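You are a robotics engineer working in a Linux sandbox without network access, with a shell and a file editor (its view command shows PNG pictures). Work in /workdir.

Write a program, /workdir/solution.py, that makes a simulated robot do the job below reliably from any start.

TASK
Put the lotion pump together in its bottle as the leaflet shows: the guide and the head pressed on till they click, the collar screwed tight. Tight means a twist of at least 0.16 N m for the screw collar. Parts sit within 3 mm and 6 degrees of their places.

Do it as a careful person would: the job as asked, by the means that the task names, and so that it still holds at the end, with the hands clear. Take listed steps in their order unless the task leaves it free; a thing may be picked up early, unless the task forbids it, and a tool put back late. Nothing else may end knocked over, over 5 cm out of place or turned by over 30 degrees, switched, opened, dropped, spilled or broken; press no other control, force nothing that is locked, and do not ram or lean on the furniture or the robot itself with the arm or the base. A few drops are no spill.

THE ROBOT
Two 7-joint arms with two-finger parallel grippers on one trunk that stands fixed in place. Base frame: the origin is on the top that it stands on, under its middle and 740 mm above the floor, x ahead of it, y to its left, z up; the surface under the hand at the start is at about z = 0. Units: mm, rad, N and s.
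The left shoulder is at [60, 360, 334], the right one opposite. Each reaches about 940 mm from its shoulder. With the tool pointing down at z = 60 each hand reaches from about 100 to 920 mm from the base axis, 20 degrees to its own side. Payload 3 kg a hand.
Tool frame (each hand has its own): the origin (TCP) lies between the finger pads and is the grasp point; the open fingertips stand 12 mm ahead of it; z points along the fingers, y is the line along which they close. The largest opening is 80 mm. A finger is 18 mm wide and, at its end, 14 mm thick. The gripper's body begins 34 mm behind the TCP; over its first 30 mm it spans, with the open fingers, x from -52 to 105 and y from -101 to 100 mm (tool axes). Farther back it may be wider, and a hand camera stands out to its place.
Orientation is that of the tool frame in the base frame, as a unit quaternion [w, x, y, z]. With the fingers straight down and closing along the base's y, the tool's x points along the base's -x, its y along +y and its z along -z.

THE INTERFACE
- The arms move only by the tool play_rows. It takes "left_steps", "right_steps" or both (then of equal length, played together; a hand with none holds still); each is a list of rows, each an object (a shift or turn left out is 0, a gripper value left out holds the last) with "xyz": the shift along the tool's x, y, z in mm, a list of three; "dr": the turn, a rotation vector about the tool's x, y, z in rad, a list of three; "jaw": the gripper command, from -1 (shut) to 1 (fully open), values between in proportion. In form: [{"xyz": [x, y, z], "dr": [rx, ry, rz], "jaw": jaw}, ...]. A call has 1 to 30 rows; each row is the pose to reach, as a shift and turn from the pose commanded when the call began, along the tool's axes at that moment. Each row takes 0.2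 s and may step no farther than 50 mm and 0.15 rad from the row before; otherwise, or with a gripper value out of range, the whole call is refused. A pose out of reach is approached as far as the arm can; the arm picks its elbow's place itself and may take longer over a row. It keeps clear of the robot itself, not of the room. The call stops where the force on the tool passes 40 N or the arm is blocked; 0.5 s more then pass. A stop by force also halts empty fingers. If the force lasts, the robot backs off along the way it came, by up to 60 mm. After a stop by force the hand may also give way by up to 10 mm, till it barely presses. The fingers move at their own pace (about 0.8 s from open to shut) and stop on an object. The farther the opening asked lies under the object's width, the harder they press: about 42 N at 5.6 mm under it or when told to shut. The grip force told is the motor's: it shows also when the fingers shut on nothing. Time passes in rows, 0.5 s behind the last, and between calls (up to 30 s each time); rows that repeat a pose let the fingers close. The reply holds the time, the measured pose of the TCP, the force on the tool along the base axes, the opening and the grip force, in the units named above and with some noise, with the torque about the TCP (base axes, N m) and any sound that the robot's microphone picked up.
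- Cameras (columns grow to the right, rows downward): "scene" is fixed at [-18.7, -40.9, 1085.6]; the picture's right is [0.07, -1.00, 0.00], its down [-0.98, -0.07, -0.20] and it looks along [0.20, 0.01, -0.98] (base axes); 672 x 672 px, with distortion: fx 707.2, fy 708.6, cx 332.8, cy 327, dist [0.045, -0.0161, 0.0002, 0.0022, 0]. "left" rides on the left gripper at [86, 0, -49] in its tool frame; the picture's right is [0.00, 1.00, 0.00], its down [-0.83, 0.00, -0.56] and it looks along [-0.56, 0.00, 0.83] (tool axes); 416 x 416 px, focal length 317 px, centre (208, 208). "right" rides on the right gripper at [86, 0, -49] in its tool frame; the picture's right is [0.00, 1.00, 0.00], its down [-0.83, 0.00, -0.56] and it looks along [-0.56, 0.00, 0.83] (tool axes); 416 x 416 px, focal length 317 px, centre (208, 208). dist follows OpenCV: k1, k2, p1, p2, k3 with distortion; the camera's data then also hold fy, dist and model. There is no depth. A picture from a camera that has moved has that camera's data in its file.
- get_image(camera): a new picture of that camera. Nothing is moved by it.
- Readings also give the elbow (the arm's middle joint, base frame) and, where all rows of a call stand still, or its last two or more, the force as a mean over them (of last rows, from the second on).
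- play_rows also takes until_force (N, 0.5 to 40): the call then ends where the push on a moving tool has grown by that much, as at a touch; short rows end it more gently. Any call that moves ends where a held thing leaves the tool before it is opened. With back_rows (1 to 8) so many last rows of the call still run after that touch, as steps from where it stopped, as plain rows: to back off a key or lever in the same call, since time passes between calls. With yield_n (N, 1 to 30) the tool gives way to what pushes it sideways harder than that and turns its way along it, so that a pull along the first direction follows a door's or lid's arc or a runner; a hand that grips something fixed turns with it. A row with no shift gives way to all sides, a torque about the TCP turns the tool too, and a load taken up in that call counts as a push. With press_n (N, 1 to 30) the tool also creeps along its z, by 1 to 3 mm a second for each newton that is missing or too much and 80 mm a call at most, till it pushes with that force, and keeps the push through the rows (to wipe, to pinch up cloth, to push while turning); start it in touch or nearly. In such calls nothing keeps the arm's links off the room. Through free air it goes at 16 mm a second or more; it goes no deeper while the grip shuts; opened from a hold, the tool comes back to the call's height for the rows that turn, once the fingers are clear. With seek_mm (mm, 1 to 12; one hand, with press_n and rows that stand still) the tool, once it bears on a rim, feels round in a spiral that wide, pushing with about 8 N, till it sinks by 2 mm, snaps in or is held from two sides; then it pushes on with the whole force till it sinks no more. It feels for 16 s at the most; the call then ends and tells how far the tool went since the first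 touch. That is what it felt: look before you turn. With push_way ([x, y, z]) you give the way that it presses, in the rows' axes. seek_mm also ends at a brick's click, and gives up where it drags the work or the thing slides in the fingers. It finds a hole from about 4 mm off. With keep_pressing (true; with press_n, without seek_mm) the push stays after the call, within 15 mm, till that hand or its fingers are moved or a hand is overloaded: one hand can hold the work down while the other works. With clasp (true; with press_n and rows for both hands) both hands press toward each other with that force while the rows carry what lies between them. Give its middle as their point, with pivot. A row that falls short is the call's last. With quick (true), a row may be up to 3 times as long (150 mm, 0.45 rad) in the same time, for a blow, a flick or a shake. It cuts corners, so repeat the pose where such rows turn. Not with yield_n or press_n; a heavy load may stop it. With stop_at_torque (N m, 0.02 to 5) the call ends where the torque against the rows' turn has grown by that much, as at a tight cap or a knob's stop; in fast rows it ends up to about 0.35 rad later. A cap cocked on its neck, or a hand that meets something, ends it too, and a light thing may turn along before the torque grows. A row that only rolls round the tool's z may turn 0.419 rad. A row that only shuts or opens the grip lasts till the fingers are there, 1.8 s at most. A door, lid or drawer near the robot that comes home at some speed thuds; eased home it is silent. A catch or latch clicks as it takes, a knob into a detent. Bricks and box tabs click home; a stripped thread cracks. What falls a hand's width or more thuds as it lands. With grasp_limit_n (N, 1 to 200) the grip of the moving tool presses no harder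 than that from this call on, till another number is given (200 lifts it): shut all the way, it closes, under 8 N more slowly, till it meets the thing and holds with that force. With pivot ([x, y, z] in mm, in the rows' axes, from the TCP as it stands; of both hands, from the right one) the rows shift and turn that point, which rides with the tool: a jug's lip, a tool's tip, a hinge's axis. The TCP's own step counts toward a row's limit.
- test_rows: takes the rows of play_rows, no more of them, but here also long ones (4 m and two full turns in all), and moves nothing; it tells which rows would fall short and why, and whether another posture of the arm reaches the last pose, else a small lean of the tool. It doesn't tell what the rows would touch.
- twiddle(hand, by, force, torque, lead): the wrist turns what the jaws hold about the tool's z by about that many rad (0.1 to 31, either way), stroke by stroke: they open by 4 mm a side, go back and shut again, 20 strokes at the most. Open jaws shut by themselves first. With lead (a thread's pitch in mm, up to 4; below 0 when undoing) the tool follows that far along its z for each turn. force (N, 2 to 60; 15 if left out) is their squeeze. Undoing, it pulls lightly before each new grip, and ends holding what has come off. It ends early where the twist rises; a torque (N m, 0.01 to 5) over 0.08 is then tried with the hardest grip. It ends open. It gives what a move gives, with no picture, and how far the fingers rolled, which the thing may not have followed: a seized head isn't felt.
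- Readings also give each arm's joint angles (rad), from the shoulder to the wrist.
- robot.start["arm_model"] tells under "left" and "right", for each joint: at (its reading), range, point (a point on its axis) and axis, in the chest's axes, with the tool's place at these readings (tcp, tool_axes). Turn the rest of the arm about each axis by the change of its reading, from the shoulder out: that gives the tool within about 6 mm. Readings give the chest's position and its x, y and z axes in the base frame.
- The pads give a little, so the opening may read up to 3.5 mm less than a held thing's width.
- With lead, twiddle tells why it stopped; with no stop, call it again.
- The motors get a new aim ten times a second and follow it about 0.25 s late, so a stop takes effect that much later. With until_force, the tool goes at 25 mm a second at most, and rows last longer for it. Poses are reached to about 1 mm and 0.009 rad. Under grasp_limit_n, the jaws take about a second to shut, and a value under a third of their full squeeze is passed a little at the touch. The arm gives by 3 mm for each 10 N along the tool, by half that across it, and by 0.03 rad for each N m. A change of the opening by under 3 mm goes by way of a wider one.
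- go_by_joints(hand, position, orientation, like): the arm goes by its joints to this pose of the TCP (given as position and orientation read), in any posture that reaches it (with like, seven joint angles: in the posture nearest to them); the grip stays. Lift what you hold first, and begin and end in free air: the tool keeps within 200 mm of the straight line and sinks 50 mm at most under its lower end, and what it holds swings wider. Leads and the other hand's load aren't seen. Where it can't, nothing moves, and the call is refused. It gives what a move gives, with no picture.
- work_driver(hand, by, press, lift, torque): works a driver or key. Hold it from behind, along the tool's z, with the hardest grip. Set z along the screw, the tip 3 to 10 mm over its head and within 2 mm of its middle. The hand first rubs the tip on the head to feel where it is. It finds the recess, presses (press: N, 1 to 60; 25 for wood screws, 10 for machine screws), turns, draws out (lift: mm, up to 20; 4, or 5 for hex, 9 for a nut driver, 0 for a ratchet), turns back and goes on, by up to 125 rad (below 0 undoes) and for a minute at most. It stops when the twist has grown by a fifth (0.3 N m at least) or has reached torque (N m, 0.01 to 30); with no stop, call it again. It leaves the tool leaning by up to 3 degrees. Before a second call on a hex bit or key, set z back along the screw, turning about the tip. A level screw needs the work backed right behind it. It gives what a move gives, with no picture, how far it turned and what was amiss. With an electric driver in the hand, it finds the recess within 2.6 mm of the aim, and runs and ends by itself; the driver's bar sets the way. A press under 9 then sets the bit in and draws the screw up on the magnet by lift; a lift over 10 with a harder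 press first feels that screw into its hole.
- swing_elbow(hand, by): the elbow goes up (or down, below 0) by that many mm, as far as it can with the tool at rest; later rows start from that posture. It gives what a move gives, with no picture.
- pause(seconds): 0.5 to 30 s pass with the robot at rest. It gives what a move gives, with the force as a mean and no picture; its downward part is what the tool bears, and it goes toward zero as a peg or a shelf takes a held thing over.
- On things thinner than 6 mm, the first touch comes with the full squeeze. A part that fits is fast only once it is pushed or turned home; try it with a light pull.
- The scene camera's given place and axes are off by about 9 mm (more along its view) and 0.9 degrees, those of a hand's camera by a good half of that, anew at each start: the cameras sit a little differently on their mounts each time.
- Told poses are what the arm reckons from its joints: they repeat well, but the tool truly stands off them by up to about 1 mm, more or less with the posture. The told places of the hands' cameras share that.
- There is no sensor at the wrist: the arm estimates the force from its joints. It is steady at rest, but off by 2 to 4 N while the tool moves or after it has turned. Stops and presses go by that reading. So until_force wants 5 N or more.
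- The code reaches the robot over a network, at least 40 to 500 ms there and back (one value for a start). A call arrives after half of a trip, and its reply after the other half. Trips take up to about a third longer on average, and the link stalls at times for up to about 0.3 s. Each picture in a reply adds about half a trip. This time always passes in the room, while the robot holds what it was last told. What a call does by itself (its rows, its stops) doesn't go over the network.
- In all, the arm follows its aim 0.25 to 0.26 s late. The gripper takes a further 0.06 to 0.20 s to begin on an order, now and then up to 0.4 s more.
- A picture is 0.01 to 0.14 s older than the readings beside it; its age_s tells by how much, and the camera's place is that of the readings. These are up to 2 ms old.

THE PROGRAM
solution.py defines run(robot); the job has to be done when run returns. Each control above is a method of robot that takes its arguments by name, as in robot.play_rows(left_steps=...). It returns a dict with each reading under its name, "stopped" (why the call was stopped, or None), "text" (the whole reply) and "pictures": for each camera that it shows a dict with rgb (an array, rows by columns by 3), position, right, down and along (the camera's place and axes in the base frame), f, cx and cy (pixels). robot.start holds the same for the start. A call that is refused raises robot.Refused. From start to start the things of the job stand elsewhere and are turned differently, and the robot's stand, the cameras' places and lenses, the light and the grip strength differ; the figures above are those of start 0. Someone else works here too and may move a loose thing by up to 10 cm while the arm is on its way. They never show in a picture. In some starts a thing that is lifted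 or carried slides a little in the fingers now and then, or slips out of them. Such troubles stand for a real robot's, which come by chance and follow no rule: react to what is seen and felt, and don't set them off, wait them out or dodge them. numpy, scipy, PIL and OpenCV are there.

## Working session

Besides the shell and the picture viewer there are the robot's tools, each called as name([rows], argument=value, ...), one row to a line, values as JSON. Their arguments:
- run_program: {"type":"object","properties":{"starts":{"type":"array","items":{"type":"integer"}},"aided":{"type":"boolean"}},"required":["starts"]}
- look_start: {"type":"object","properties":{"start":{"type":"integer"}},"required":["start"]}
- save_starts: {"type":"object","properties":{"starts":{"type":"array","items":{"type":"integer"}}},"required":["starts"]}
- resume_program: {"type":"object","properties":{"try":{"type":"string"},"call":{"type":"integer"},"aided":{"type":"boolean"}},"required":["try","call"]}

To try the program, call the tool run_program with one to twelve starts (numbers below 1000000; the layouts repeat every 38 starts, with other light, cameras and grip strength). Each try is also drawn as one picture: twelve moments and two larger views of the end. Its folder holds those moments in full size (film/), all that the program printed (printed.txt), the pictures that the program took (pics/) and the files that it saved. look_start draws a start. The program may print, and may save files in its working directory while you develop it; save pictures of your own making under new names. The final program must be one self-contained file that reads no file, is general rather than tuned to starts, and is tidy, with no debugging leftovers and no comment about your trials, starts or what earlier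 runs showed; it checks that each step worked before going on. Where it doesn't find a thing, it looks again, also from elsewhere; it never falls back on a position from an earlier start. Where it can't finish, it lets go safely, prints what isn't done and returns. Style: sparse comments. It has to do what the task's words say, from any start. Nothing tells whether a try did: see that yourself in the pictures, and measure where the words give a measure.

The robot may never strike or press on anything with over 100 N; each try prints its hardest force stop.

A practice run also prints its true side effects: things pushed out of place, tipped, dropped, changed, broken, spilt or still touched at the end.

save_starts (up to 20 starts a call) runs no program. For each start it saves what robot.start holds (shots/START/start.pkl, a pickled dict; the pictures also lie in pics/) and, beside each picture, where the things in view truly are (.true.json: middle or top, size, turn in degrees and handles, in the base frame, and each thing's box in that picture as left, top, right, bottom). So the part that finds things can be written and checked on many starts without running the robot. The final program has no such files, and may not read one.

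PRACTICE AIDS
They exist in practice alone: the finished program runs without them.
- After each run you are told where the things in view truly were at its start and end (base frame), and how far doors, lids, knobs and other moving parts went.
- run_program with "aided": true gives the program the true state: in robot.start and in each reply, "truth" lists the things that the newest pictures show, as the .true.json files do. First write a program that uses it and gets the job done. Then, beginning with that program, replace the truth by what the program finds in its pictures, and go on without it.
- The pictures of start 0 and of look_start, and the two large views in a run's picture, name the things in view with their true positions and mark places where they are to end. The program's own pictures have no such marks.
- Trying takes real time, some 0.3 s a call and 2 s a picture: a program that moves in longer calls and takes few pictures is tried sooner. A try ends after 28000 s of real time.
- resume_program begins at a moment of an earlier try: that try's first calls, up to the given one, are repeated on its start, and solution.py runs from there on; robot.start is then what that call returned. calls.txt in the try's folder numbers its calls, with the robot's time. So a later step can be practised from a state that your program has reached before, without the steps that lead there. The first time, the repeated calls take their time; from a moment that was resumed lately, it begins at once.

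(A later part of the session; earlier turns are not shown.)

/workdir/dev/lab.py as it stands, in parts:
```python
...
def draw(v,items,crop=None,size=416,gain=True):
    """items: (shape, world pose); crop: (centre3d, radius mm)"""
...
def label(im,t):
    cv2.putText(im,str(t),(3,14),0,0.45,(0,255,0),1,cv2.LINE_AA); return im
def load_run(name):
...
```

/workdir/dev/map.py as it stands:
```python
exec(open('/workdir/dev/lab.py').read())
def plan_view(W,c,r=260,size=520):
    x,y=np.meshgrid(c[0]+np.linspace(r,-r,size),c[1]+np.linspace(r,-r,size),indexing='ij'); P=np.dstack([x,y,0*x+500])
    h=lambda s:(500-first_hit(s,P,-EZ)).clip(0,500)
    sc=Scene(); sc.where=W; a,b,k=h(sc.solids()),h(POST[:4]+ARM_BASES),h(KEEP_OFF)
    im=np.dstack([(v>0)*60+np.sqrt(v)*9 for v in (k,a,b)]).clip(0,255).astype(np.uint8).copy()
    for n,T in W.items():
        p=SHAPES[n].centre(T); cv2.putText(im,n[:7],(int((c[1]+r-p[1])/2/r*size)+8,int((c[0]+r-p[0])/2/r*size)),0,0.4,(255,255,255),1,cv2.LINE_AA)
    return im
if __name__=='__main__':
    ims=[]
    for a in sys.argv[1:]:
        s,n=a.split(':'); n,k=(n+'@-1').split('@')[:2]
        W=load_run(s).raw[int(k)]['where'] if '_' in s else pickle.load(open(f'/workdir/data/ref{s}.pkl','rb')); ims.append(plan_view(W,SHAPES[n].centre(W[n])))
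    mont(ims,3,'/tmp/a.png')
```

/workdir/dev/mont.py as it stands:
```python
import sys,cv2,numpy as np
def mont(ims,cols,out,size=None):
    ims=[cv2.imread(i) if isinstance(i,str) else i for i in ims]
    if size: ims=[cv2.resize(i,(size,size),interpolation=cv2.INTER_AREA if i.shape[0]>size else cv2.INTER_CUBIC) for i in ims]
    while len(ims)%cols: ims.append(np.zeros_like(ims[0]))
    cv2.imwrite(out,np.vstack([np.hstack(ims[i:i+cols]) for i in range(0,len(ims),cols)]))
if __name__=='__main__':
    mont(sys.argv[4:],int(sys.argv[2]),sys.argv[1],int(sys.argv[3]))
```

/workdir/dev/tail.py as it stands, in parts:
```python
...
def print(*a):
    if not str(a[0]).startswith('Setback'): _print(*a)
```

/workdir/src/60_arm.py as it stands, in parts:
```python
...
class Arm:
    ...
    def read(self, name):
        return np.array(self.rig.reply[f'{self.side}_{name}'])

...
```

```bash
cd /workdir && cat src/80_grasp.py src/85_push.py; cat dev/tail.py dev/plan.py dev/sum.py build.py
```

```text
# Choosing a hold. A part goes onto another; its foot ends at `seat` and is let go at `release` above the table.
# `slack` is how far short of that it may stop. A grip is a width, its span along the axis and its number of sides.

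Part = namedtuple('Part', 'onto seat release slack grips')
PARTS = {
    'bottle': Part('holder', 10, 10, 16, [(54, 50, 106, 2), (35, 114, 134, 24)]),
    'barrel': Part('bottle', 74, 75, 25, [(26, 73, 86, 24), (26, 20, 68, 24)]),
    'tube': Part('barrel', 18, 92, 1.5, [(20, 65, 76, 24), (9, 25, 64, 24)]),
    'ball': Part('barrel', 84, 160, 1.5, [(12, 3, 9, 24)]),
    'spring': Part('barrel', 94, 142, 9, [(18.5, 0, 40, 24)]),
    'plunger': Part('barrel', 134, 137, 14, [(12, 28, 62, 24), (20, 1, 12, 24)]),
    'guide': Part('plunger', 152, 152, 12, [(26, 8, 18, 24), (20.4, 0, 8, 24)]),
    'collar': Part('guide', 128, 137, 4, [(42.8, 0, 21, 24)]),
    'head': Part('plunger', 184, 184, 8, [(32, 15, 22, 24), (26, 0, 15, 24)]),
}
Hold = namedtuple('Hold', 'cost arm posture grasp way lift width ends')
SPARE = 11


def attitude(T):
    """The cost of a tool's slant: best is a little lean with the camera up."""
    lean = np.arctan2(T[..., 2, 0], -T[..., 2, 2])
    return 0.25 * np.abs(lean - 0.3) + 0.15 * (lean < 0)


def grasps(name, T, solids, goal, goal_solids, grip, fineness):
    """Tool poses in the part's frame (a spin about its axis and the rest), the ways back from them, and their costs."""
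    width, low, high, sides = grip
    lean, height, aside = grid(all_round(32) - np.pi, np.linspace(low - 10, high + 10, 31), np.arange(-4, 11, 2))
    G = pose(pointing(0, lean), np.c_[np.where(lean < 0, -aside, aside), 0 * aside, height])
    x, _, z = carried(inv(G), axis_spots(*np.arange(low + 0.25, high, 0.5))).T
    touch = 0.5 * ramp(np.maximum(np.abs(x), np.abs(z - 2)), 9.5, 7).sum(0)
    costs = 5 / (touch + 0.01) + attitude(goal @ G) + 0.03 * np.abs(aside) + 0.002 * (high - height)
    own = SHAPES[name].solids
    jaws, palm = np.vstack([fingers(width + 1), fingers(width + SPARE)]), PALM + [0, 0, 0, 2]
    hand = np.vstack([jaws, palm])
    fine = touch >= 3.5
    fine[fine] = (gap(own[:3], G[fine], hand) > 0) & (gap(goal_solids, goal @ G[fine], np.vstack([hand, fingers(width - 6)])) > 0.9)
    yaw, k = grid(all_round(sides * fineness if sides > 2 else 2), np.nonzero(fine)[0])
    spins, G, lean, costs = pose(about(2, yaw)), G[k], lean[k], costs[k]
    for obstacles, spheres in ((TABLE, hand[::5]), (solids + placed(T, own[3:]), jaws), (solids, palm)):
        room = (distance(obstacles, carried(T @ spins @ G, spheres), 60) - spheres[:, 3]).min(-1)
        costs = costs + 0.4 * ramp(room, 6, 1) * (obstacles is not TABLE)
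        spins, G, lean, yaw, costs = (v[room > 0.9] for v in (spins, G, lean, yaw, costs))
    order = np.argsort(costs)
    best = order[np.unique(np.c_[lean, yaw][order], True, axis=0)[1]]
    spins, G, costs = spins[best], G[best], costs[best]
    slants = np.linspace(-1.2, 1.2, 7)
    ways = about(1, slants) @ -EZ
    paths = (T @ spins @ G)[:, None, None] @ pose(p=ways[:, None] * [[10], [22], [35], [50]])
    room = np.minimum(gap(solids, paths, hand), 4 * gap(placed(T, own), paths, hand[len(jaws) // 2:]))
    costs = (costs + attitude(T @ spins @ G))[:, None] + 0.3 * np.abs(slants) + ramp(room[..., -1], 18, 6)
    costs[(room < [0.9, 1, 2, 6]).any(-1)] = np.inf
    fine = costs.min(1) < np.inf
    return spins[fine], G[fine], ways[costs.argmin(1)][fine], costs.min(1)[fine]


def misfit(name, ends, seat):
    """The cost of a part's turn about its axis: the bottle must suit the pocket, the nozzle had best run along it."""
    if seat is None:
        heights = carried(ends, SHAPES[name].corners)[..., 2]
        return np.where(heights.min(-1) < -1, np.inf, heights.max(-1) / 15 * (name == 'head'))
    askew = np.abs(ends[..., :3, 0] @ seat[:3, 0]) < 0.999
    return np.where(askew, {'bottle': np.inf, 'head': 1.5}.get(name, 0), 0)


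def cheapest(options):
    return min((option for option in options if option.cost < np.inf), key=lambda option: option.cost, default=None)


def choose_hold(rig, name, goals, rise, seat=None, fineness=1):
    """The cheapest way for either arm to take the part so that it can also bring it to one of the goals."""
    T, solids, holds = rig.scene.where[name], ROOM + rig.scene.solids([name]), []
    below = TABLE + rig.scene.solids(set(SHAPES) - set(rig.stack))
    lift = 8 + max(goals[0, 2, 3] + rise - 18 - T[2, 3], 0) * rig.stuck
    for grip in PARTS[name].grips:
        spins, G, ways, costs = grasps(name, T, solids, goals[0], TABLE if seat is None else below, grip, fineness)
        tools, tip = T @ spins @ G, fingers(grip[0] + SPARE)
        for tried in rig.tried:
            costs += 3 * ramp(norm(tools[:, :3, 3] - tried[:3, 3]) / 100 + norm(tools[:, :3, 1:3] - tried[:3, 1:3]).sum(-1), 1.2, 0)
        paths = np.stack([shift(z=up) @ tools @ pose(p=back * ways) for up, back in ((0, 50), (0, 22), (0, 0), (lift, 0), (lift, 40))], 1)
        for arm in rig.arms:
            obstacles = rig.obstacles(arm, [name])
            postures, taking = arm.plan(paths, obstacles, tip, keep=2 + 3 * fineness)
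            fine = np.nonzero(taking < np.inf)[0]
            if not len(fine):
                continue
            kinds, kind = np.unique(G[fine], return_inverse=True, axis=0)
            bringing = arm.plan(raised((goals @ kinds[:, None]).reshape(-1, 4, 4), rise, rise / 2, 0), obstacles, tip, keep=3)[1]
            ends = goals @ inv(spins[fine])[:, None]
            total = (costs + taking)[fine] + (bringing.reshape(len(kinds), -1)[kind] + misfit(name, ends, seat)).min(1)
            k = fine[total.argmin()]
            holds.append(Hold(total.min(), arm, postures[k], spins[k] @ G[k], ways[k], lift, grip[0], ends[total.argmin()]))
    return cheapest(holds) or fineness == 1 and choose_hold(rig, name, goals, rise, seat, 3)


def squeezed(held):
    """A part's pose in the hand once the pads have centred it."""
    axis, foot = held[:3, 2], held[:3, 3]
    level = unit(axis * [1, 0, 1])
    return pose(turn_onto(axis, level) @ held[:3, :3], (foot - axis * (foot @ axis)) * [1, 0, 1] + level * (foot @ axis))
# Making room for the fingers by pushing

Push = namedtuple('Push', 'cost arm posture thing start step end')


def slides(scene, thing, lengths):
    """Pushes that run the thing into nothing: the point touched, the step, and the pose that it roughly ends in."""
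    shape, T = SHAPES[thing], scene.where[thing]
    own, around, centre = placed(T, shape.solids), WALLS + POST + ARM_BASES + scene.solids([thing]), shape.centre(T)
    for share, angle, length in zip(*grid((0.1, 0.3, 0.5, 0.7, 0.9) if abs(T[2, 2]) < 0.7 else 0.5, all_round(12), lengths)):
        way, aim = about(2, angle) @ EX, apply(T, share * shape.height * EZ)
        aim[2] = aim[2] if abs(T[2, 2]) < 0.7 else scene.ground(centre, thing) + 6
        touch = aim - way * max(200 - first_hit(own, aim - 200 * way, way), 0)
        lever = (touch - centre) * [1, 1, 0]
        steps = np.linspace(ORIGIN, way * length, 7)
        poses = pose(about(2, np.cross(lever, steps)[:, 2] / (lever @ lever + shape.size ** 2 / 4)), touch + steps) @ shift(*-touch) @ T
        room = distance(around, carried(poses, shape.hull)).min(-1)
        if room.min() > min(room[0], 4) - 2 and distance(own, touch - 10 * way) > 7:
            yield touch, way * length, poses[-1]


def plan_push(rig, thing, touch, step, end):
    """The cheapest way for either arm to make the push with shut fingertips."""
    top = touch[2] + min((touch[2] - rig.scene.ground(touch + unit(step) * 3, thing)) / 4, 15)
    yaw, lean, roll, height = grid(all_round(24), np.arange(-0.75, 1.1, 0.15), (-0.3, 0, 0.3), (top, top - 4.5, top - 9))
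    R, tip, way = about(2, yaw) @ about(0, roll) @ pointing(0, lean), fingers(0), unit(step)
    points = carried(pose(R), tip)
    leading = (points * softmax(points @ (way - 1.5 * EZ), 1)[..., None]).sum(1)
    places = touch - 9 * way - leading
    places[:, 2] = height + 1 - points[..., 2].min(1)
    paths = pose(R[:, None], places[:, None] + [70 * EZ, 30 * EZ, ORIGIN, step / 2, step + 8 * way, step + 45 * EZ])
    own = placed(rig.scene.where[thing], SHAPES[thing].solids)
    room = np.minimum(gap(ROOM + rig.scene.solids([thing]), paths, np.vstack([tip, PALM + [0, 0, 0, 2]])).min(1),
                      gap(own, paths[:, :3], np.vstack([tip, PALM + [0, 0, 0, 10]])).min(1))
    costs = attitude(pose(R)) + np.abs(roll) + np.abs(R[:, :, :2].swapaxes(1, 2) @ way).min(1) + height / 20
    pushes, paths, costs = [], paths[room > 0.9], costs[room > 0.9]
    for arm in rig.arms * (len(paths) > 0):
        postures, reaching = arm.plan(paths, rig.obstacles(arm, [thing]), tip)
        k = np.argmin(costs + reaching)
        pushes.append(Push(costs[k] + reaching[k], arm, postures[k], thing, paths[k, 2], step + 8 * way, end))
    return cheapest(pushes)


def choose_push(rig, name):
    """The push, on the part or a loose thing near it, that leaves the hand the most room to take the part."""
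    scene, after = rig.scene, Scene()
    hands = []
    for grip in PARTS[name].grips:
        spins, G = grasps(name, scene.where[name], TABLE, scene.where[name], [], grip, 2)[:2]
        hands += [(spins @ G, np.vstack([fingers(grip[0] + SPARE), PALM + [0, 0, 0, 2]]))] * (len(G) > 0)

    def ease(thing, T):
        after.where = {**scene.where, thing: T}
        rooms = np.concatenate([gap(ROOM[1:] + after.solids([name]), after.where[name] @ G, hand) for G, hand in hands] + [[-99]])
        return np.sort(rooms.clip(None, 12))[-12:].mean()

    options, now = [], ease(name, scene.where[name])
    for thing, T in scene.where.items():
        near = distance(placed(T, SHAPES[thing].solids), SHAPES[name].centre(scene.where[name])) < 125
        if thing == name or near and thing not in rig.stack + rig.pushed:
            for touch, step, end in slides(scene, thing, 20 if thing in FIXTURES else (25, 45, 70)):
                options.append((ease(thing, end) - now - norm(step) / 40 - (thing != name), thing, touch, step, end))
    pushes = (plan_push(rig, *option) for gain, *option in sorted(options, key=lambda option: -option[0]) if gain > 0)
    return next(filter(None, pushes), None)


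# ---- development tail
import pickle, time, traceback, base64
np.set_printoptions(precision=1, suppress=True, linewidth=220)
TRUE={'holder':'bottle holder','bottle':'oblong lotion bottle','barrel':'pump barrel','tube':'dip tube','ball':'steel valve ball','spring':'pump spring','plunger':'pump plunger','guide':'stem guide','collar':'screw collar','head':'pump head','leaflet':'lotion pump leaflet','small board':'small pump parts board','large board':'large pump parts board'}
class Dev:
    n=0; depth=0; truth={}; views=[]; job=None; lines=[]; pics=0
def log(*a, out=False):
    j=Dev.job
    line=f"{Dev.n:4d} {j.reply['clock']:6.1f} "+'  '*Dev.depth+' '.join(str(x) for x in a)
    open('log.txt','a').write(line+'\n')
    if out: print(line)
def brief(x):
    if isinstance(x,Arm): return x.side
    if isinstance(x,Hold): return f'Hold({x.cost:.1f},{x.arm.side},w{x.width},at{x.grasp[:3,3]},z{x.grasp[:3,2].round(2).tolist()})'
    if isinstance(x,np.ndarray) and x.shape==(4,4): return f'T{x[:3,3]}tilt{np.degrees(np.arccos(x[2,2].clip(-1,1))):.1f}'
    if isinstance(x,np.ndarray) and x.size>8: return f'arr{x.shape}'
    if isinstance(x,View): return f'v{x.k}'
    if isinstance(x,(list,tuple)): return '['+','.join(brief(v) for v in x[:6])+']'
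    if isinstance(x,(float,np.floating)): return f'{x:.2f}'
    return str(x)
def traced(cls,name,after=None,quiet=False):
    f=getattr(cls,name,None)
    if f is None: return
    def g(self,*a,**k):
        if not quiet: log(name,*[brief(v) for v in a])
        Dev.depth+=1
        try: r=f(self,*a,**k)
        except Trouble as t:
            if not getattr(t,'told',0): t.told=1; log('TROUBLE',name,t,out=True)
            raise
        finally: Dev.depth-=1
        if r is not None or quiet: log('=',name,*([brief(v) for v in a] if quiet else []),'->',brief(r))
        if after: after(self,r,*a)
        return r
    setattr(cls,name,g)
def err(name,T):
    t=Dev.truth.get(TRUE[name])
    if not t: return ''
    h=apply(T,SHAPES[name].hull); c=(h.min(0)+h.max(0))/2
    if name=='head': c=apply(T,[20.5,0,12])
    return f"{name} err{c-np.array(t['centre'])} z{t['foot_top_z']} age{Dev.n-t['n']}"
_call=Rig.call
def call(self,name,**k):
    Dev.n+=1
    try: r=_call(self,name,**k)
    except Trouble as t:
        if 'refused' in str(t): Dev.n-=1; log('REFUSED',str(t)[:200])
        raise
    for t in r.get('truth') or []:
        if name=='get_image': Dev.truth[t['name']]={**t,'n':Dev.n}
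    if name=='play_rows':
        arm=self.arms['right_steps' in k]; rows=k[arm.side+'_steps']
        log('.',arm.side[0],len(rows),'jaw' if 'jaw' in rows[0] else '',{a:b for a,b in k.items() if 'steps' not in a} or '',arm.T[:3,3],'F',arm.read('ft_force'),'M',arm.read('torque').round(2).tolist(),'o',arm.opening,(r['stopped'] or '').replace('stopped in ','STOP ').replace(': the force on the tool changed by as much',' F')[:45],r.get('heard') or '','SHORT '+[l for l in r['text'].splitlines() if 'short' in l][0][-90:] if 'short' in r['text'] else '')
    elif name=='test_rows': log('test',r['text'][:150])
    elif name!='get_image':
        arm=self.arms[k.get('hand')=='right']
        log('.',name,arm.side[0],arm.T[:3,3],'dq',round(np.abs(arm.q-k['like']).max(),3) if 'like' in k else '','o',arm.opening,r['stopped'] or '',r.get('heard') or '')
    if r.get('heard'): log('HEARD',r['heard'],out='snap' not in str(r['heard']))
    return r
Rig.call=call
_look=Rig.look
def look(self,arm):
    v=_look(self,arm); v.k=Dev.pics; Dev.pics+=1
    Dev.views.append(dict(side=arm.side,pic={k:x for k,x in self.reply['pictures'][arm.side].items()},opening=arm.opening,q=arm.q,n=Dev.n,part=arm.part,held=arm.held,where=dict(self.scene.where),stack=list(self.stack),truth=self.reply.get('truth')))
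    log('look',f'v{v.k}')
    return v
Rig.look=look
def after_survey(self,r,*a):
    for n,T in self.scene.where.items(): log('   ',n,brief(T),err(n,T))
def after_aim(self,r,arm,*a):
    log('   ',err(arm.part,arm.T@arm.held),'|',err(PARTS[arm.part].onto,self.scene.where[PARTS[arm.part].onto]),'held',brief(arm.held))
traced(Rig,'survey',after_survey); traced(Rig,'inspect'); traced(Rig,'locate',lambda s,r,n:r and log('   ',err(n,s.scene.where[n])))
traced(Job,'take_aim',after_aim)
for n in 'make_room pick hover set_down let_go feed press insert screw recover finish release withdraw put_away'.split(): traced(Job,n)
traced(Job,'verify',lambda s,r,*a:log('VER',a[0],brief(list(s.note)))); traced(Job,'stroke',lambda s,r,*a:r and log('TWIST',round(r,2),'turned',round(s.turned,1)))
for n in 'gauge still_there find_stack lower seated'.split(): traced(Job,n,quiet=True)
traced(Job,'fetch')
_fetch=Job.fetch
def fetch(self,name,*a):
    pickle.dump(dict(where=self.scene.where,stack=self.stack,leads=self.leads,mounts=[a.mount for a in self.arms],busy=self.busy and self.busy.side,surveys=self.surveys),open(f'state_{Dev.n}_{name}.pkl','wb'))
    return _fetch(self,name,*a)
Job.fetch=fetch
_init=Rig.__init__
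def init(self,robot):
    if 'arm_model' not in robot.start: robot.start['arm_model']=MODEL; robot.start.setdefault('chest position',[0,0,334])
    if 'left_position' not in robot.start: robot.start.update(robot.pause(seconds=0.5)); Dev.n+=1
    Dev.job=self; _init(self,robot)
    if STATE:
        s=pickle.loads(base64.b64decode(STATE))
        Dev.resume='head' if 'collar' in s['stack'] else ''
        self.scene.where,self.stack,self.leads,self.surveys=s['where'],s['stack'],s['leads'],s['surveys']
        for a,m in zip(self.arms,s['mounts']):
            a.mount=m
            if a.side==s['busy']: self.busy=a
        self.wake=lambda:None
        def once(): del self.survey
        self.survey=once
Rig.__init__=init
_work=Job.work
def work(self):
    while len(self.steps[0])==2 and 'head' in Dev.resume or self.steps[0][-1] in self.stack: self.steps.pop(0)
    _work(self)
Job.work=work
Dev.resume=''
_run=run
def run(robot):
    t=time.time()
    try: _run(robot)
    except Exception: print(traceback.format_exc()[-900:])
    finally:
        for v in Dev.views: v['pic']['rgb']=cv2.imencode('.png',np.asarray(v['pic']['rgb']))[1]
        pickle.dump((Dev.views,[a.mount for a in Dev.job.arms]),open('views.pkl','wb'))
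        log('END',Dev.job.stack[-1],f'{time.time()-t:.0f}s real',Dev.pics,'pics',out=True)

_print=print
def print(*a):
    if not str(a[0]).startswith('Setback'): _print(*a)
exec(open('/workdir/dev/lab.py').read())
class R_:
    Refused=ZeroDivisionError
def anyhold(job,name,direct=True):
    h=None; tag=''
    if direct:
        goals,rise=job.goals(name); h=choose_hold(job,name,goals,rise+18,job.seat(name))
    for i,R in enumerate((np.eye(3),about(1,np.pi/2),about(1,-np.pi/2))):
        if not h: h=choose_hold(job,name,job.rest_goals(name,R),45); tag=f'*DOWN{i}*'
    return h,tag
for a in sys.argv[1:]:
    s,*only=a.split(':')
    r=R_(); r.start=pickle.load(open(f'/workdir/shots/{s}/start.pkl','rb')); job=Job(r); W=job.scene.where=pickle.load(open(f'/workdir/data/ref{s}.pkl','rb')); out=[]; t=time.time()
    for name in PARTS:
        T=W[name]=job.scene.rested(name,W[name])
        if not SHAPES[name].period: W[name]=T@pose(about(2,-np.arctan2(T[2,0],T[2,1]+1e-3)))
    W0=dict(W)
    for name in PARTS:
        T=W[name]
        if not only or name in only:
            h,tag=anyhold(job,name)
            job.pushed=[]
            while not h and len(job.pushed)<5:
                p=choose_push(job,name)
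                if not p: break
                job.pushed.append(p.thing)
                out.append(f'\n PUSH {p.thing} {p.arm.side} {p.cost:.1f} {p.step} at {p.start[:3,3]} z{p.start[:3,2]} -> {p.end[:3,3]} {p.end[:3,2]}\n'); W[p.thing]=p.end; h,tag=anyhold(job,name)
            if h:
                G=h.grasp; lean=np.arctan2(G[2,0],-G[2,2])
                if only or tag or h.cost>2 or T[2,2]<.7: out.append(f"{name[:3]}{'L'*int(T[2,2]<.7)}{tag} {h.arm.side[0]}{h.width} {h.cost:.1f}/{lean:.1f}/{h.way[0]:.1f}")
            else: out.append(f'**{name} NONE**')
        W[name]=job.seat(name); job.stack.append(name)
    print(s,' '.join(out),f'{time.time()-t:.0f}s',flush=True)
import sys,glob,re
for d in sorted(glob.glob(f'/workdir/runs/{sys.argv[1]}*'),key=lambda s:(s.split('_')[0],int(s.split('start')[1]))):
    out=[]; feed=False
    for l in open(d+'/log.txt'):
        w=l.split()
        if len(w)<3: continue
        if w[2]=='pick': out.append(f'{w[3][:3]}{re.search(r"Hold.([0-9.]+)",l)[1]}')
        elif w[2]=='set_down': out.append('DOWN')
        elif w[2] in('make_room',): out.append(w[2].upper())
        elif w[2]=='survey' and int(w[0])>20: out.append('SURVEY')
        elif w[2]=='feed': feed=True; n=0
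        elif w[2:4]==['=','feed']: 
            feed=False
            if n>1: out.append(f'h{n}'+'X'*('False' in l))
        elif w[2]=='TROUBLE': out.append(f'[{w[0]} '+' '.join(w[3:])[:45]+']')
        elif w[2]=='VER':
            s,o=[float(v) for v in w[4].strip('[]').split(',')]
            if s<1.2 or o>1.2: out.append(f'ver({s:.1f},{o:.1f})')
        elif w[2]=='TWIST': out.append(f'tw{w[-3].strip("[]")}/{w[-1]}')
        elif w[2]=='HEARD' and 'snap' not in l: out.append('!'+' '.join(w[3:]))
        elif w[2]=='REFUSED': out.append('ref')
        elif 'STOP' in l and feed: n+=1
        elif 'SHORT' in l: out.append('short')
    print(d.split('runs/')[1].replace('start',''),' '.join(out))
import sys,glob,base64,re
src='\n\n\n'.join(open(f).read().strip('\n') for f in sorted(glob.glob('/workdir/src/*.py')))+'\n'
src=re.sub(r'\n{4,}','\n\n\n',src)
if sys.argv[1:2]!=['clean']:
    state=[a for a in sys.argv[1:] if a.endswith('.pkl')]
    src+=open('/workdir/dev/model.py').read()+f"\nSTATE={base64.b64encode(open(state[0],'rb').read()) if state else None}\n"+open('/workdir/dev/tail.py').read()
    for a in sys.argv[1:]:
        if a.endswith('.py'): src+=open(a).read()
compile(src,'solution.py','exec')
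open('/workdir/solution.py','w').write(src)
```

```bash
cd /workdir && (timeout 550 python3 dev/plan.py 13:bottle 5:ball > /tmp/p1.txt 2>&1 &  timeout 550 python3 dev/plan.py 36:spring 14:tube > /tmp/p2.txt 2>&1; wait); cat /tmp/p1.txt /tmp/p2.txt
```

```text
13 
 PUSH bottle right 2.6 [-39.   -67.55   0.  ] at [169.73 272.23  44.48] z[-0.5   0.12 -0.86] -> [160.86 132.91  31.19] [-0.98  0.22 -0.04]
 
 PUSH bottle right 2.1 [ -0. -78.   0.] at [138.7  201.47  44.71] z[-0.3  -0.   -0.96] -> [128.83  64.77  31.19] [-0.67  0.74 -0.04]
 
 PUSH bottle right 2.0 [-16.5  -28.58   0.  ] at [118.96 180.58  44.6 ] z[-0.71 -0.03 -0.7 ] -> [116.33  43.12  31.19] [-0.67  0.74 -0.04]
 botL l35 3.0/1.4/0.4 34s
5 
 PUSH leaflet left 0.9 [28.  0.  0.] at [434.6 -62.3  22.1] z[ 0.56 -0.   -0.83] -> [468.9 -62.3   5.4] [0. 0. 1.]
 bal r12 2.0/0.6/0.0 3s
36 
 PUSH spring right 1.7 [-39.   -67.55   0.  ] at [ 191.71 -390.11   30.15] z[-0.51  0.72 -0.48] -> [ 140.45 -469.89    9.15] [-0.94  0.3   0.13]
 sprL*DOWN1* r18.5 5.2/-1.8/0.4 29s
14 tubL r20 3.8/1.6/0.0 1s
```

```bash
cd /workdir && python3 build.py && python3 dev/map.py 13:bottle && cp /tmp/a.png /tmp/m13.png && python3 dev/map.py 36:spring && cp /tmp/a.png /tmp/m36.png
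```

```text
(no output)
```

run_program(starts=[5,13,14,36], aided=true)

```text
start 5: the program ran to its end; ended at 813 s after 528 calls; force stops 0; side effects: none; picture: runs/040_start5/film.png
truly, at the start (base frame, mm): bottle holder middle [199.0, 193.0, 19.0], turned -165.0 degrees; oblong lotion bottle middle [466.0, 397.0, 72.0], turned 13.0 degrees; pump barrel middle [227.0, 480.0, 52.0], turned 65.0 degrees; dip tube middle [485.0, 315.0, 38.0], turned -22.0 degrees; steel valve ball middle [441.0, -34.0, 6.0], turned 86.0 degrees; pump spring middle [316.0, 212.0, 20.0], turned -81.0 degrees; pump plunger middle [331.0, -71.0, 40.0], turned 143.0 degrees; stem guide middle [169.0, -172.0, 9.0], turned 47.0 degrees; screw collar middle [48.0, 175.0, 11.0], turned 10.0 degrees; pump head middle [226.0, 40.0, 21.0], turned -37.0 degrees; lotion pump leaflet middle [545.0, -55.0, 133.0], turned -86.0 degrees; small pump parts board middle [307.0, -14.0, 11.0], turned -89.0 degrees; large pump parts board middle [323.0, 411.0, 20.0], turned -85.0 degrees
truly, at the end (base frame, mm): bottle holder middle [199.0, 193.0, 19.0], turned -165.0 degrees; oblong lotion bottle middle [199.0, 194.0, 77.0], turned 15.0 degrees; pump barrel middle [198.0, 194.0, 117.0], turned -9.0 degrees; dip tube middle [198.0, 195.0, 56.0], turned -136.0 degrees; stem guide middle [198.0, 194.0, 161.0], turned 16.0 degrees; screw collar middle [199.0, 194.0, 139.0], turned 142.0 degrees; pump head middle [218.0, 199.0, 195.0], turned 13.0 degrees
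The pump is assembled.
 526  812.7 END head 1073s real 117 pics

start 13: the program ran to its end; ended at 1632 s after 822 calls; force stops 0; side effects: none; picture: runs/040_start13/film.png
truly, at the start (base frame, mm): bottle holder middle [330.0, -31.0, 19.0], turned 143.0 degrees; oblong lotion bottle middle [131.0, 208.0, 27.0], turned 78.0 degrees; pump barrel middle [344.0, 325.0, 43.0], turned -178.0 degrees; dip tube middle [132.0, 23.0, 38.0], turned 63.0 degrees; pump spring middle [155.0, -239.0, 20.0], turned -72.0 degrees; pump plunger middle [105.0, 74.0, 31.0], turned 24.0 degrees; stem guide middle [362.0, -340.0, 9.0], turned -48.0 degrees; screw collar middle [383.0, 150.0, 20.0], turned -153.0 degrees; pump head middle [138.0, -135.0, 12.0], turned 97.0 degrees; lotion pump leaflet middle [551.0, -304.0, 133.0], turned -90.0 degrees; large pump parts board middle [321.0, 181.0, 20.0], turned -88.0 degrees
truly, at the end (base frame, mm): bottle holder middle [330.0, -31.0, 19.0], turned 139.0 degrees; oblong lotion bottle middle [323.0, 37.0, 65.0], turned -37.0 degrees; pump barrel middle [299.0, 5.0, 64.0], turned 143.0 degrees; pump plunger middle [260.0, -45.0, 59.0], turned 131.0 degrees; stem guide middle [262.0, -42.0, 59.0], turned -45.0 degrees; screw collar middle [286.0, -12.0, 65.0], turned 143.0 degrees; pump head middle [247.0, -77.0, 71.0], turned -53.0 degrees
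  76  185.6       TROUBLE hover no clear way for the arm
  78  199.2       TROUBLE hover no clear way for the arm
  80  212.6       TROUBLE hover no clear way for the arm
 518 1020.0   TROUBLE verify the holder is no longer where it was seen
 522 1036.3   HEARD pop, thud
 560 1099.5   TROUBLE verify the holder is no longer where it was seen
 606 1191.2   TROUBLE verify the holder is no longer where it was seen
 653 1284.5   TROUBLE verify the holder is no longer where it was seen
 692 1360.4   TROUBLE verify the holder is no longer where it was seen
 737 1450.7   TROUBLE verify the holder is no longer where it was seen
 776 1531.9   TROUBLE verify the holder is no longer where it was seen
 820 1617.4   TROUBLE verify the holder is no longer where it was seen
Not done: fitting the head.
 822 1631.9 END collar 1726s real 233 pics

start 14: the program ran to its end; ended at 683 s after 445 calls; force stops 0; side effects: none; picture: runs/040_start14/film.png
truly, at the start (base frame, mm): bottle holder middle [221.0, -28.0, 19.0], turned -40.0 degrees; oblong lotion bottle middle [377.0, 373.0, 67.0], turned -35.0 degrees; pump barrel middle [108.0, 216.0, 43.0], turned -28.0 degrees; dip tube middle [245.0, 323.0, 7.0], turned -6.0 degrees; steel valve ball middle [349.0, -21.0, 6.0], turned 118.0 degrees; pump spring middle [254.0, -264.0, 29.0], turned -144.0 degrees; pump plunger middle [149.0, -176.0, 8.0], turned 94.0 degrees; stem guide middle [344.0, -359.0, 9.0], turned 30.0 degrees; screw collar middle [216.0, 216.0, 20.0], turned 100.0 degrees; pump head middle [299.0, -160.0, 21.0], turned -14.0 degrees; lotion pump leaflet middle [531.0, -289.0, 133.0], turned -95.0 degrees; large pump parts board middle [315.0, 178.0, 20.0], turned -92.0 degrees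; small pump parts board middle [294.0, -223.0, 11.0], turned -87.0 degrees
truly, at the end (base frame, mm): bottle holder middle [221.0, -28.0, 19.0], turned -40.0 degrees; oblong lotion bottle middle [221.0, -27.0, 77.0], turned -40.0 degrees; pump barrel middle [222.0, -28.0, 117.0], turned 48.0 degrees; dip tube middle [222.0, -28.0, 56.0], turned -102.0 degrees; pump plunger middle [222.0, -28.0, 165.0], turned 59.0 degrees; stem guide middle [222.0, -28.0, 161.0], turned 119.0 degrees; screw collar middle [221.0, -27.0, 139.0], turned 112.0 degrees; pump head middle [238.0, -41.0, 196.0], turned -40.0 degrees
The pump is assembled.
 445  682.8 END head 920s real 101 pics

start 36: the program ran to its end; ended at 401 s after 199 calls; force stops 0; side effects: none; picture: runs/040_start36/film.png
truly, at the start (base frame, mm): bottle holder middle [260.0, -120.0, 19.0], turned -90.0 degrees; oblong lotion bottle middle [304.0, 252.0, 67.0], turned -139.0 degrees; pump barrel middle [489.0, 99.0, 16.0], turned 95.0 degrees; dip tube middle [245.0, 143.0, 47.0], turned -52.0 degrees; steel valve ball middle [464.0, -28.0, 6.0], turned 62.0 degrees; pump spring middle [164.0, -416.0, 9.0], turned 106.0 degrees; pump plunger middle [475.0, 25.0, 31.0], turned -144.0 degrees; stem guide middle [406.0, -417.0, 9.0], turned -19.0 degrees; screw collar middle [333.0, 7.0, 20.0], turned -120.0 degrees; pump head middle [75.0, -189.0, 12.0], turned -104.0 degrees; lotion pump leaflet middle [559.0, -400.0, 133.0], turned -84.0 degrees; small pump parts board middle [287.0, -333.0, 11.0], turned -92.0 degrees
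truly, at the end (base frame, mm): bottle holder middle [260.0, -120.0, 19.0], turned -90.0 degrees; oblong lotion bottle middle [259.0, -119.0, 77.0], turned -90.0 degrees; pump barrel middle [259.0, -119.0, 117.0], turned -24.0 degrees; dip tube middle [259.0, -119.0, 56.0], turned -54.0 degrees; pump spring middle [164.0, -416.0, 9.0], turned 106.0 degrees; pump plunger middle [475.0, 25.0, 31.0], turned -144.0 degrees; stem guide middle [406.0, -417.0, 9.0], turned -19.0 degrees; screw collar middle [333.0, 7.0, 20.0], turned -120.0 degrees; pump head middle [75.0, -189.0, 12.0], turned -104.0 degrees
 162  249.3     TROUBLE make_room there is no way to take the spring
 167  267.3     TROUBLE make_room there is no way to take the spring
 172  284.0     TROUBLE make_room there is no way to take the spring
 177  301.1     TROUBLE make_room there is no way to take the spring
 182  319.5     TROUBLE make_room there is no way to take the spring
 187  338.6     TROUBLE make_room there is no way to take the spring
 192  362.8     TROUBLE make_room there is no way to take the spring
 197  384.5     TROUBLE make_room there is no way to take the spring
Not done: fitting the spring, fitting the plunger, fitting the guide, fitting the collar, tightening the collar, fitting the head.
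 199  401.1 END ball 506s real 66 pics
```

```bash
cd /workdir; python3 dev/sum.py 040; grep -v ' \. ' runs/040_start13/log.txt | awk '$1>=440 && $1<=530' | cut -c1-220 | head -90
```

```text
040_5 bot1.0 bar1.3 h5X h9X tub1.7 MAKE_ROOM SURVEY bal2.0 spr0.7 ver(1.1,0.0) plu0.6 gui1.5 col3.7 ref ref tw0.61/12.9 tw0.36/13.1 hea1.2
040_13 MAKE_ROOM bot3.6 DOWN [76 hover no clear way for the arm] DOWN [78 hover no clear way for the arm] DOWN [80 hover no clear way for the arm] DOWN bot0.6 h2 bar1.0 tub1.6 bal2.0 spr1.2 plu0.7 gui1.4 col1.0 tw0.36/12.6 tw0.45/12.6 hea5.2 DOWN hea1.6 SURVEY [518 verify the holder is no longer where it was s] !pop, thud SURVEY [560 verify the holder is no longer where it was s] SURVEY [606 verify the holder is no longer where it was s] SURVEY [653 verify the holder is no longer where it was s] SURVEY [692 verify the holder is no longer where it was s] SURVEY [737 verify the holder is no longer where it was s] SURVEY [776 verify the holder is no longer where it was s] SURVEY [820 verify the holder is no longer where it was s]
040_14 bot0.8 bar1.3 MAKE_ROOM MAKE_ROOM tub2.4 bal1.8 spr0.8 plu3.3 gui1.4 col1.2 tw0.37/13.5 tw0.46/13.5 hea1.2
040_36 bot0.8 bar1.6 tub1.6 bal1.7 MAKE_ROOM [162 make_room there is no way to take the spring] MAKE_ROOM [167 make_room there is no way to take the spring] MAKE_ROOM [172 make_room there is no way to take the spring] MAKE_ROOM [177 make_room there is no way to take the spring] MAKE_ROOM [182 make_room there is no way to take the spring] MAKE_ROOM [187 make_room there is no way to take the spring] MAKE_ROOM [192 make_room there is no way to take the spring] MAKE_ROOM [197 make_room there is no way to take the spring]
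 441  889.1     let_go left
 443  892.8   locate head
 443  892.8     inspect head T[499.6 369.1  16.8]tilt90.1
 445  894.2       look v98
 447  897.1       look v99
 447  897.1     = inspect -> [0.38,T[495.9 364.9  13. ]tilt81.0]
 447  897.1   = locate -> True
 447  897.1       head err[-0.7 -1.  -0.7] z[-14.0, 35.0] age0
 447  897.1   pick head Hold(1.6,left,w26,at[-1.6  5.8  1.7],z[0.26, -0.97, -0.0])
 450  904.0     look v100
 451  904.0     test every row is in reach
 453  907.8     look v101
 457  914.2 = fetch -> left
 457  914.2 insert left
 457  914.2   hover left arr(24, 4, 4) 30.00 arr(24,)
 459  919.4   = hover -> 12
 459  919.4   take_aim left
 460  919.4     look v102
 462  921.7     look v103
 464  923.9     look v104
 464  923.9     = find_stack [v102,v103,v104] -> True
 464  923.9   = take_aim -> True
 464  923.9       head err[ 0.4 -1.1 -0.4] z[213.0, 239.0] age0 | plunger err[-0.3 -1.4  0. ] z[134.0, 196.0] age0 held T[-1.2  0.2  6.4]tilt91.0
 466  928.4   feed left T[328.1 -38.3 185.3]tilt91.0 5
 467  931.5   = feed -> True
 467  931.5   press left
 473  938.1     HEARD snap
 474  939.2   let_go left
 476  942.1 verify head
 480  947.8   look v105
 482  953.0   look v106
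 482  953.0   = gauge head [v105,v106] T[330.7 -32.4 184. ]tilt0.0 -> [0.02,T[329.1 -30.6 183.7]tilt0.7]
 482  953.0   = find_stack [v105,v106] -> False
 482  953.0   survey
 486  961.5     look v107
 488  965.8     look v108
 490  969.0     look v109
 492  972.4     look v110
 494  976.6     look v111
 499  987.7     look v112
 502  992.3     look v113
 506 1000.2     look v114
 508 1004.5     look v115
 510 1007.9     look v116
 512 1011.1     look v117
 514 1015.2     look v118
 516 1017.5     look v119
 518 1020.0     look v120
 518 1020.0       holder T[330.3 -30.4   0.1]tilt0.0 holder err[0.3 0.6 0.1] z[0.0, 38.0] age0
 518 1020.0       bottle T[330.2 -30.6   9.5]tilt0.0 bottle err[ -34.8 -129.6    0.5] z[9.0, 143.0] age0
 518 1020.0       barrel T[330.  -30.3  74.8]tilt0.0 barrel err[ -35.  -130.4    1.8] z[73.0, 159.0] age0
 518 1020.0       tube T[329.9 -30.7  17.9]tilt0.0 tube err[ -35.1 -130.7    0.9] z[17.0, 93.0] age0
 518 1020.0       ball T[330.1 -30.5  83.7]tilt0.0 ball err[-0.9  0.5 -0.3] z[83.0, 96.0] age231
 518 1020.0       spring T[330.  -30.4  94.2]tilt0.0 spring err[ -36.  -130.5    1.2] z[93.0, 133.0] age0
 518 1020.0       plunger T[329.6 -30.  134.7]tilt0.0 plunger err[ -35.4 -130.     1.7] z[133.0, 195.0] age0
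 518 1020.0       guide T[329.8 -30.3 152.5]tilt0.0 guide err[ -35.2 -130.2    1.5] z[151.0, 169.0] age0
 518 1020.0       collar T[329.8 -30.3 128.5]tilt0.0 collar err[ -35.2 -129.2    1.5] z[127.0, 149.0] age0
 518 1020.0       large board T[320.5 181.3  -0.2]tilt0.0 large board err[-0.5  0.3 -0.7] z[0.0, 39.0] age0
 518 1020.0       small board T[ 295.  -219.9    0.2]tilt0.0 small board err[-0.   0.1  0.4] z[0.0, 22.0] age0
 518 1020.0       leaflet T[ 455.1 -305.3    5.4]tilt0.0 leaflet err[ 1.6 -0.8  3.5] z[0.0, 265.0] age6
 518 1020.0       head T[ 150.1 -658.1   22. ]tilt86.7 head err[-180.2 -772.9 -180.7] z[184.0, 209.0] age0
 518 1020.0   TROUBLE verify the holder is no longer where it was seen
 518 1020.0 recover
 519 1030.7 verify head
 521 1033.4   look v121
 522 1036.3   HEARD pop, thud
 523 1036.3   look v122
 523 1036.3   = gauge head [v121,v122] T[329.6 -30.  184.7]tilt0.0 -> [0.04,T[330.4 -28.4 183.9]tilt2.7]
 523 1036.3   = find_stack [v121,v122] -> False
 523 1036.3   survey
 528 1046.2     look v123
 530 1049.9     look v124
```

View /workdir/runs/040_start13/film.png

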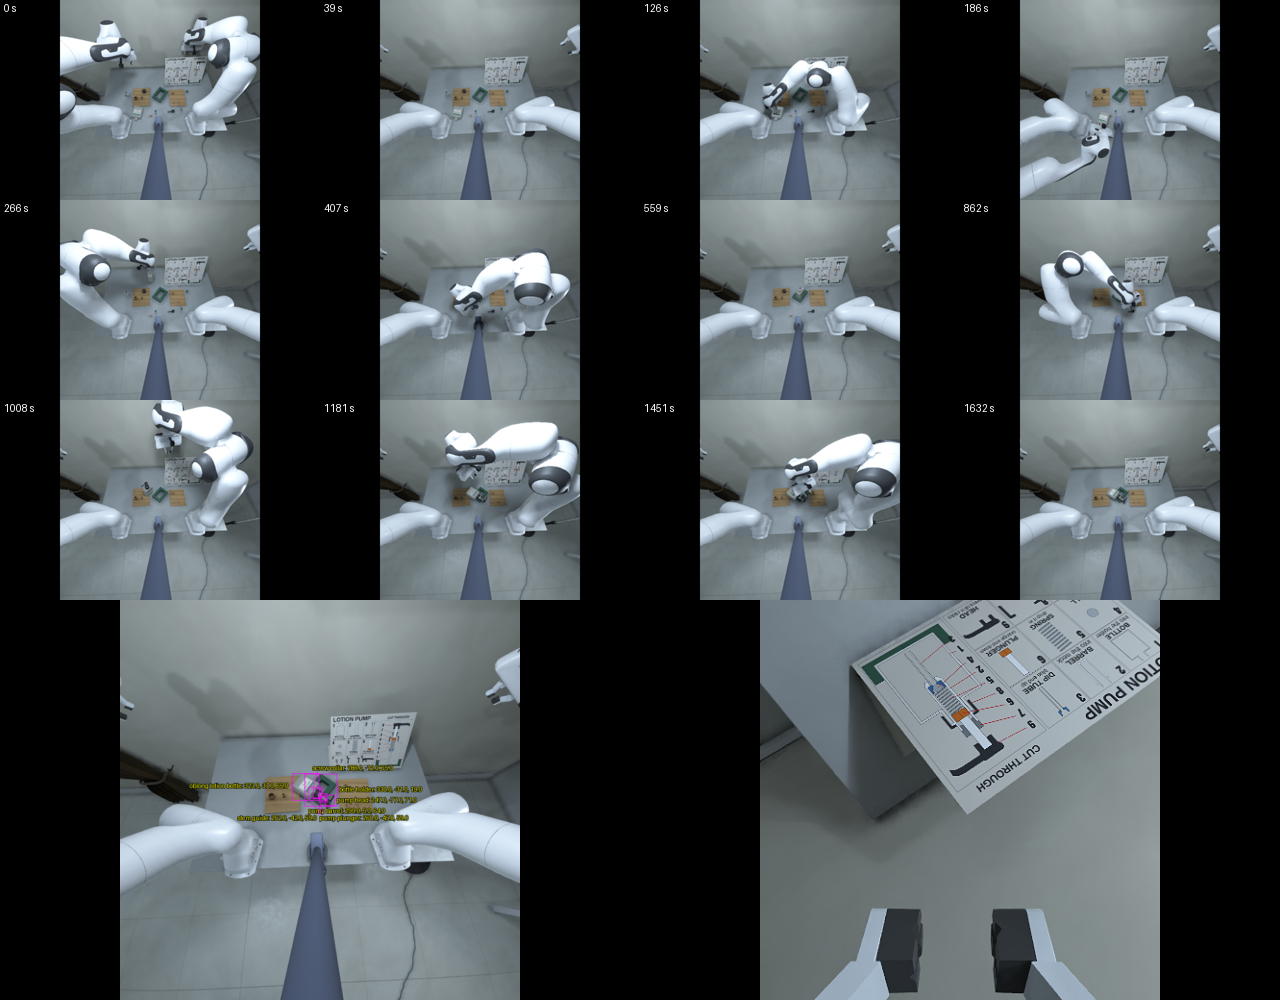

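```bash
cd /workdir && awk '$1>=464 && $1<=482' runs/040_start13/log.txt | cut -c1-200; sed -n 470,484p runs/040_start13/calls.txt | cut -c1-200; cat dev/lab.py
```

```text
 464  923.9     look v104
 464  923.9     = find_stack [v102,v103,v104] -> True
 464  923.9   = take_aim -> True
 464  923.9       head err[ 0.4 -1.1 -0.4] z[213.0, 239.0] age0 | plunger err[-0.3 -1.4  0. ] z[134.0, 196.0] age0 held T[-1.2  0.2  6.4]tilt91.0
 465  926.3   . l 2   [327.6 -38.1 215.1] F [-1.3  2.4 -3.1] M [0.12, -0.19, -0.37] o 24.7   
 466  928.4   . l 6  {'until_force': 6} [328.4 -38.3 202.5] F [-0.3 -2.8  2.7] M [-0.11, 0.08, 0.11] o 24.7   
 466  928.4   feed left T[328.1 -38.3 185.3]tilt91.0 5
 467  931.5     . l 11  {'until_force': 6} [328.2 -37.9 189.9] F [-1.1  2.3 -0.6] M [0.02, 0.03, -0.06] o 24.7 STOP row 11 (left hand) F as was asked; the c  
 467  931.5   = feed -> True
 467  931.5   press left
 468  932.6     . l 1   [328.3 -38.  189.9] F [-0.4  2.8  2.2] M [-0.02, 0.06, -0.07] o 24.7   
 469  933.7     . l 1   [328.5 -38.1 189.8] F [0.  2.8 4.7] M [0.07, 0.02, 0.03] o 24.7   
 470  934.8     . l 1   [328.9 -38.3 188.8] F [1.1 2.5 8.1] M [0.18, 0.01, 0.09] o 24.7   
 471  935.9     . l 1   [328.5 -38.4 188.5] F [1.1 1.7 9.9] M [0.22, 0.06, 0.12] o 24.7   
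 472  937.0     . l 1   [328.7 -38.6 186.9] F [-0.2  3.   9.3] M [0.0, 0.14, -0.01] o 24.7   
 473  938.1     . l 1   [328.7 -38.7 185.5] F [1.  2.8 9.1] M [-0.06, 0.17, 0.08] o 24.7  snap 
 473  938.1     HEARD snap
 474  939.2     . l 1   [329.  -38.6 185.6] F [0.5 2.6 3. ] M [-0.16, 0.14, 0.11] o 24.7   
 474  939.2   let_go left
 475  940.5     . l 1 jaw  [327.9 -38.6 184.4] F [ 0.5  1.1 -1.2] M [0.0, 0.15, 0.01] o 35.6   
 476  942.1     . l 3   [327.6 -38.4 230.2] F [ 0.4  1.4 -4. ] M [0.23, 0.04, 0.01] o 35.6   
 476  942.1 verify head
 477  943.8   . go_by_joints l [391.5 -38.9 294.2] dq 0.007 o 35.6  
 478  945.8   . go_by_joints l [365.9   3.6 255.3] dq 0.028 o 35.6  
 479  947.8   . go_by_joints l [362.4  -9.1 299.3] dq 0.027 o 35.6  
 480  947.8   look v105
 481  953.0   . go_by_joints l [293.2 -20.3 299.4] dq 0.012 o 35.6  
 482  953.0   look v106
 482  953.0   = gauge head [v105,v106] T[330.7 -32.4 184. ]tilt0.0 -> [0.02,T[329.1 -30.6 183.7]tilt0.7]
 482  953.0   = find_stack [v105,v106] -> False
 482  953.0   survey
470 934.8 s play_rows
471 935.9 s play_rows
472 937.0 s play_rows
473 938.1 s play_rows
474 939.2 s play_rows
475 940.5 s play_rows
476 942.1 s play_rows
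477 943.8 s go_by_joints
478 945.8 s go_by_joints
479 947.8 s go_by_joints
480 948.2 s get_image
481 953.0 s go_by_joints
482 953.4 s get_image
483 956.5 s go_by_joints
484 958.6 s go_by_joints
import sys,pickle,glob,time
sys.path.insert(0,'/workdir/dev')
from mont import mont
for f in sorted(glob.glob('/workdir/src/*.py')): exec(compile(open(f).read(),f,'exec'))
np.set_printoptions(precision=2,suppress=True,linewidth=200)
TRUE={'holder':'bottle holder','bottle':'oblong lotion bottle','barrel':'pump barrel','tube':'dip tube','ball':'steel valve ball','spring':'pump spring','plunger':'pump plunger','guide':'stem guide','collar':'screw collar','head':'pump head','leaflet':'lotion pump leaflet','small board':'small pump parts board','large board':'large pump parts board'}
SETS=[0,1,2,3,4,5,6,7,8,9,10,11,13,14,15,16,20,23,26,27,30,31,33,36,100,103]
class FakeArm:
    def __init__(s,side): s.side=side; s.mount=CAMERA.copy()
def load(s,cal=True):
    raw,truth=pickle.load(open(f'/workdir/data/{s}.pkl','rb'))
    arms={h:FakeArm(h) for h in('left','right')}
    if cal:
        try:
            for h,m in pickle.load(open(f'/workdir/data/mount{s}.pkl','rb')).items(): arms[h].mount=m
        except FileNotFoundError: pass
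    views=[]
    for x in raw:
        v=View(arms[x['side']],x['pic'],x['opening']); v.tag=x['tag']; v.truth={t['name']:t for t in x.get('truth') or []}; v.q=x.get('q'); views.append(v)
    first=dict(truth)
    for v in views[::-1]: first.update(v.truth)
    return arms,views,first
def true_pose(n,t):
    c=np.array(t['centre']); y=np.radians(t['yaw']); z=t['foot_top_z'][0]
    if n=='leaflet': return pose(about(2,y+np.pi/2),[c[0],c[1],0])@shift(-96.5)
    T=pose(about(2,y),[c[0],c[1],z])
    return T@shift(-20.5) if n=='head' else T
def draw(v,items,crop=None,size=416,gain=True):
    """items: (shape, world pose); crop: (centre3d, radius mm)"""
    im=v.rgb[...,::-1].astype(np.float32)
    c=v.centre; k=size/416
    if crop is not None:
        p=apply(inv(v.T),crop[0]); c=v.pixel(p); k=size/(2*crop[1]*v.focus/max(p[2],20))
    M=np.array([[k,0,size/2-k*c.real],[0,k,size/2-k*c.imag]])
    im=cv2.warpAffine(im,M,(size,size),flags=cv2.INTER_CUBIC)
    im=(255*(im/max(np.quantile(im,0.99),30)).clip(0,1)**0.7).astype(np.uint8).copy()
    for i,(sh,T) in enumerate(items):
        _,px,n,l=(a[0] for a in v.trace(sh,(inv(v.T)@T)[None]))
        for p,nn,ll in zip(px,n,l):
            if ll>0:
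                q=(p-c)*k+size/2*(1+1j); d=nn*1j*min(ll*k*0.25,4)
                cv2.line(im,(int((q-d).real*16),int((q-d).imag*16)),(int((q+d).real*16),int((q+d).imag*16)),[(0,0,255),(255,0,255),(0,255,255)][i%3],1,cv2.LINE_AA,4)
    return im
def label(im,t):
    cv2.putText(im,str(t),(3,14),0,0.45,(0,255,0),1,cv2.LINE_AA); return im
def load_run(name):
    d=glob.glob(f'/workdir/runs/{name}*')[0] if '_' not in name else f'/workdir/runs/{name.replace("_","_start")}'
    raw,mounts=pickle.load(open(d+'/views.pkl','rb'))
    arms={h:FakeArm(h) for h in('left','right')}
    for a,m in zip(arms.values(),mounts): a.mount=m
    class Lazy(dict):
        def __missing__(s,k):
            x=raw[k]; v=View(arms[x['side']],{**x['pic'],'rgb':cv2.imdecode(x['pic']['rgb'],1)},x['opening'])
            v.k,v.n,v.where,v.stack,v.part,v.held,v.q=k,x['n'],x['where'],x['stack'],x['part'],x['held'],x['q']; v.truth={t['name']:t for t in x['truth'] or []}
            if v.part: v.hand+=placed(v.tool@v.held,SHAPES[v.part].solids)
            s[k]=v; return v
    V=Lazy(); V.raw=raw; V.dir=d
    return V
```

```bash
cd /workdir && cat > /tmp/v.py <<'E'
exec(open('/workdir/dev/lab.py').read())
V=load_run(sys.argv[1])
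ims=[label(draw(V[int(k)],[]),k) for k in sys.argv[2:]]
while len(ims)%3: ims.append(0*ims[0])
cv2.imwrite('/tmp/a.png',np.vstack([np.hstack(ims[i:i+3]) for i in range(0,len(ims),3)]))
for k in sys.argv[2:]:
    print(k,{n.split()[-1]:(np.round(t['centre']).tolist(),round(t['yaw'])) for n,t in V[int(k)].truth.items() if n.split()[-1] in('bottle','head','holder')})
E
cp /tmp/v.py dev/v.py; python3 dev/v.py 040_13 102 104 105 106 121 122
```

```text
102 {'holder': ([330.0, -31.0, 19.0], 139), 'bottle': ([331.0, -31.0, 77.0], -42), 'head': ([315.0, -19.0, 226.0], 144)}
104 {'holder': ([330.0, -31.0, 19.0], 139), 'bottle': ([331.0, -31.0, 77.0], -42), 'head': ([302.0, 3.0, 226.0], 144)}
105 {'holder': ([330.0, -31.0, 19.0], 139), 'bottle': ([365.0, 99.0, 76.0], -45), 'head': ([353.0, 117.0, 196.0], 127)}
106 {'holder': ([330.0, -31.0, 19.0], 139), 'bottle': ([365.0, 99.0, 76.0], -45), 'head': ([353.0, 117.0, 196.0], 127)}
121 {'holder': ([330.0, -31.0, 19.0], 139), 'bottle': ([366.0, 99.0, 76.0], -45), 'head': ([353.0, 119.0, 194.0], 125)}
122 {'holder': ([330.0, -31.0, 19.0], 139), 'bottle': ([323.0, 37.0, 65.0], -37), 'head': ([247.0, -77.0, 71.0], -53)}
```

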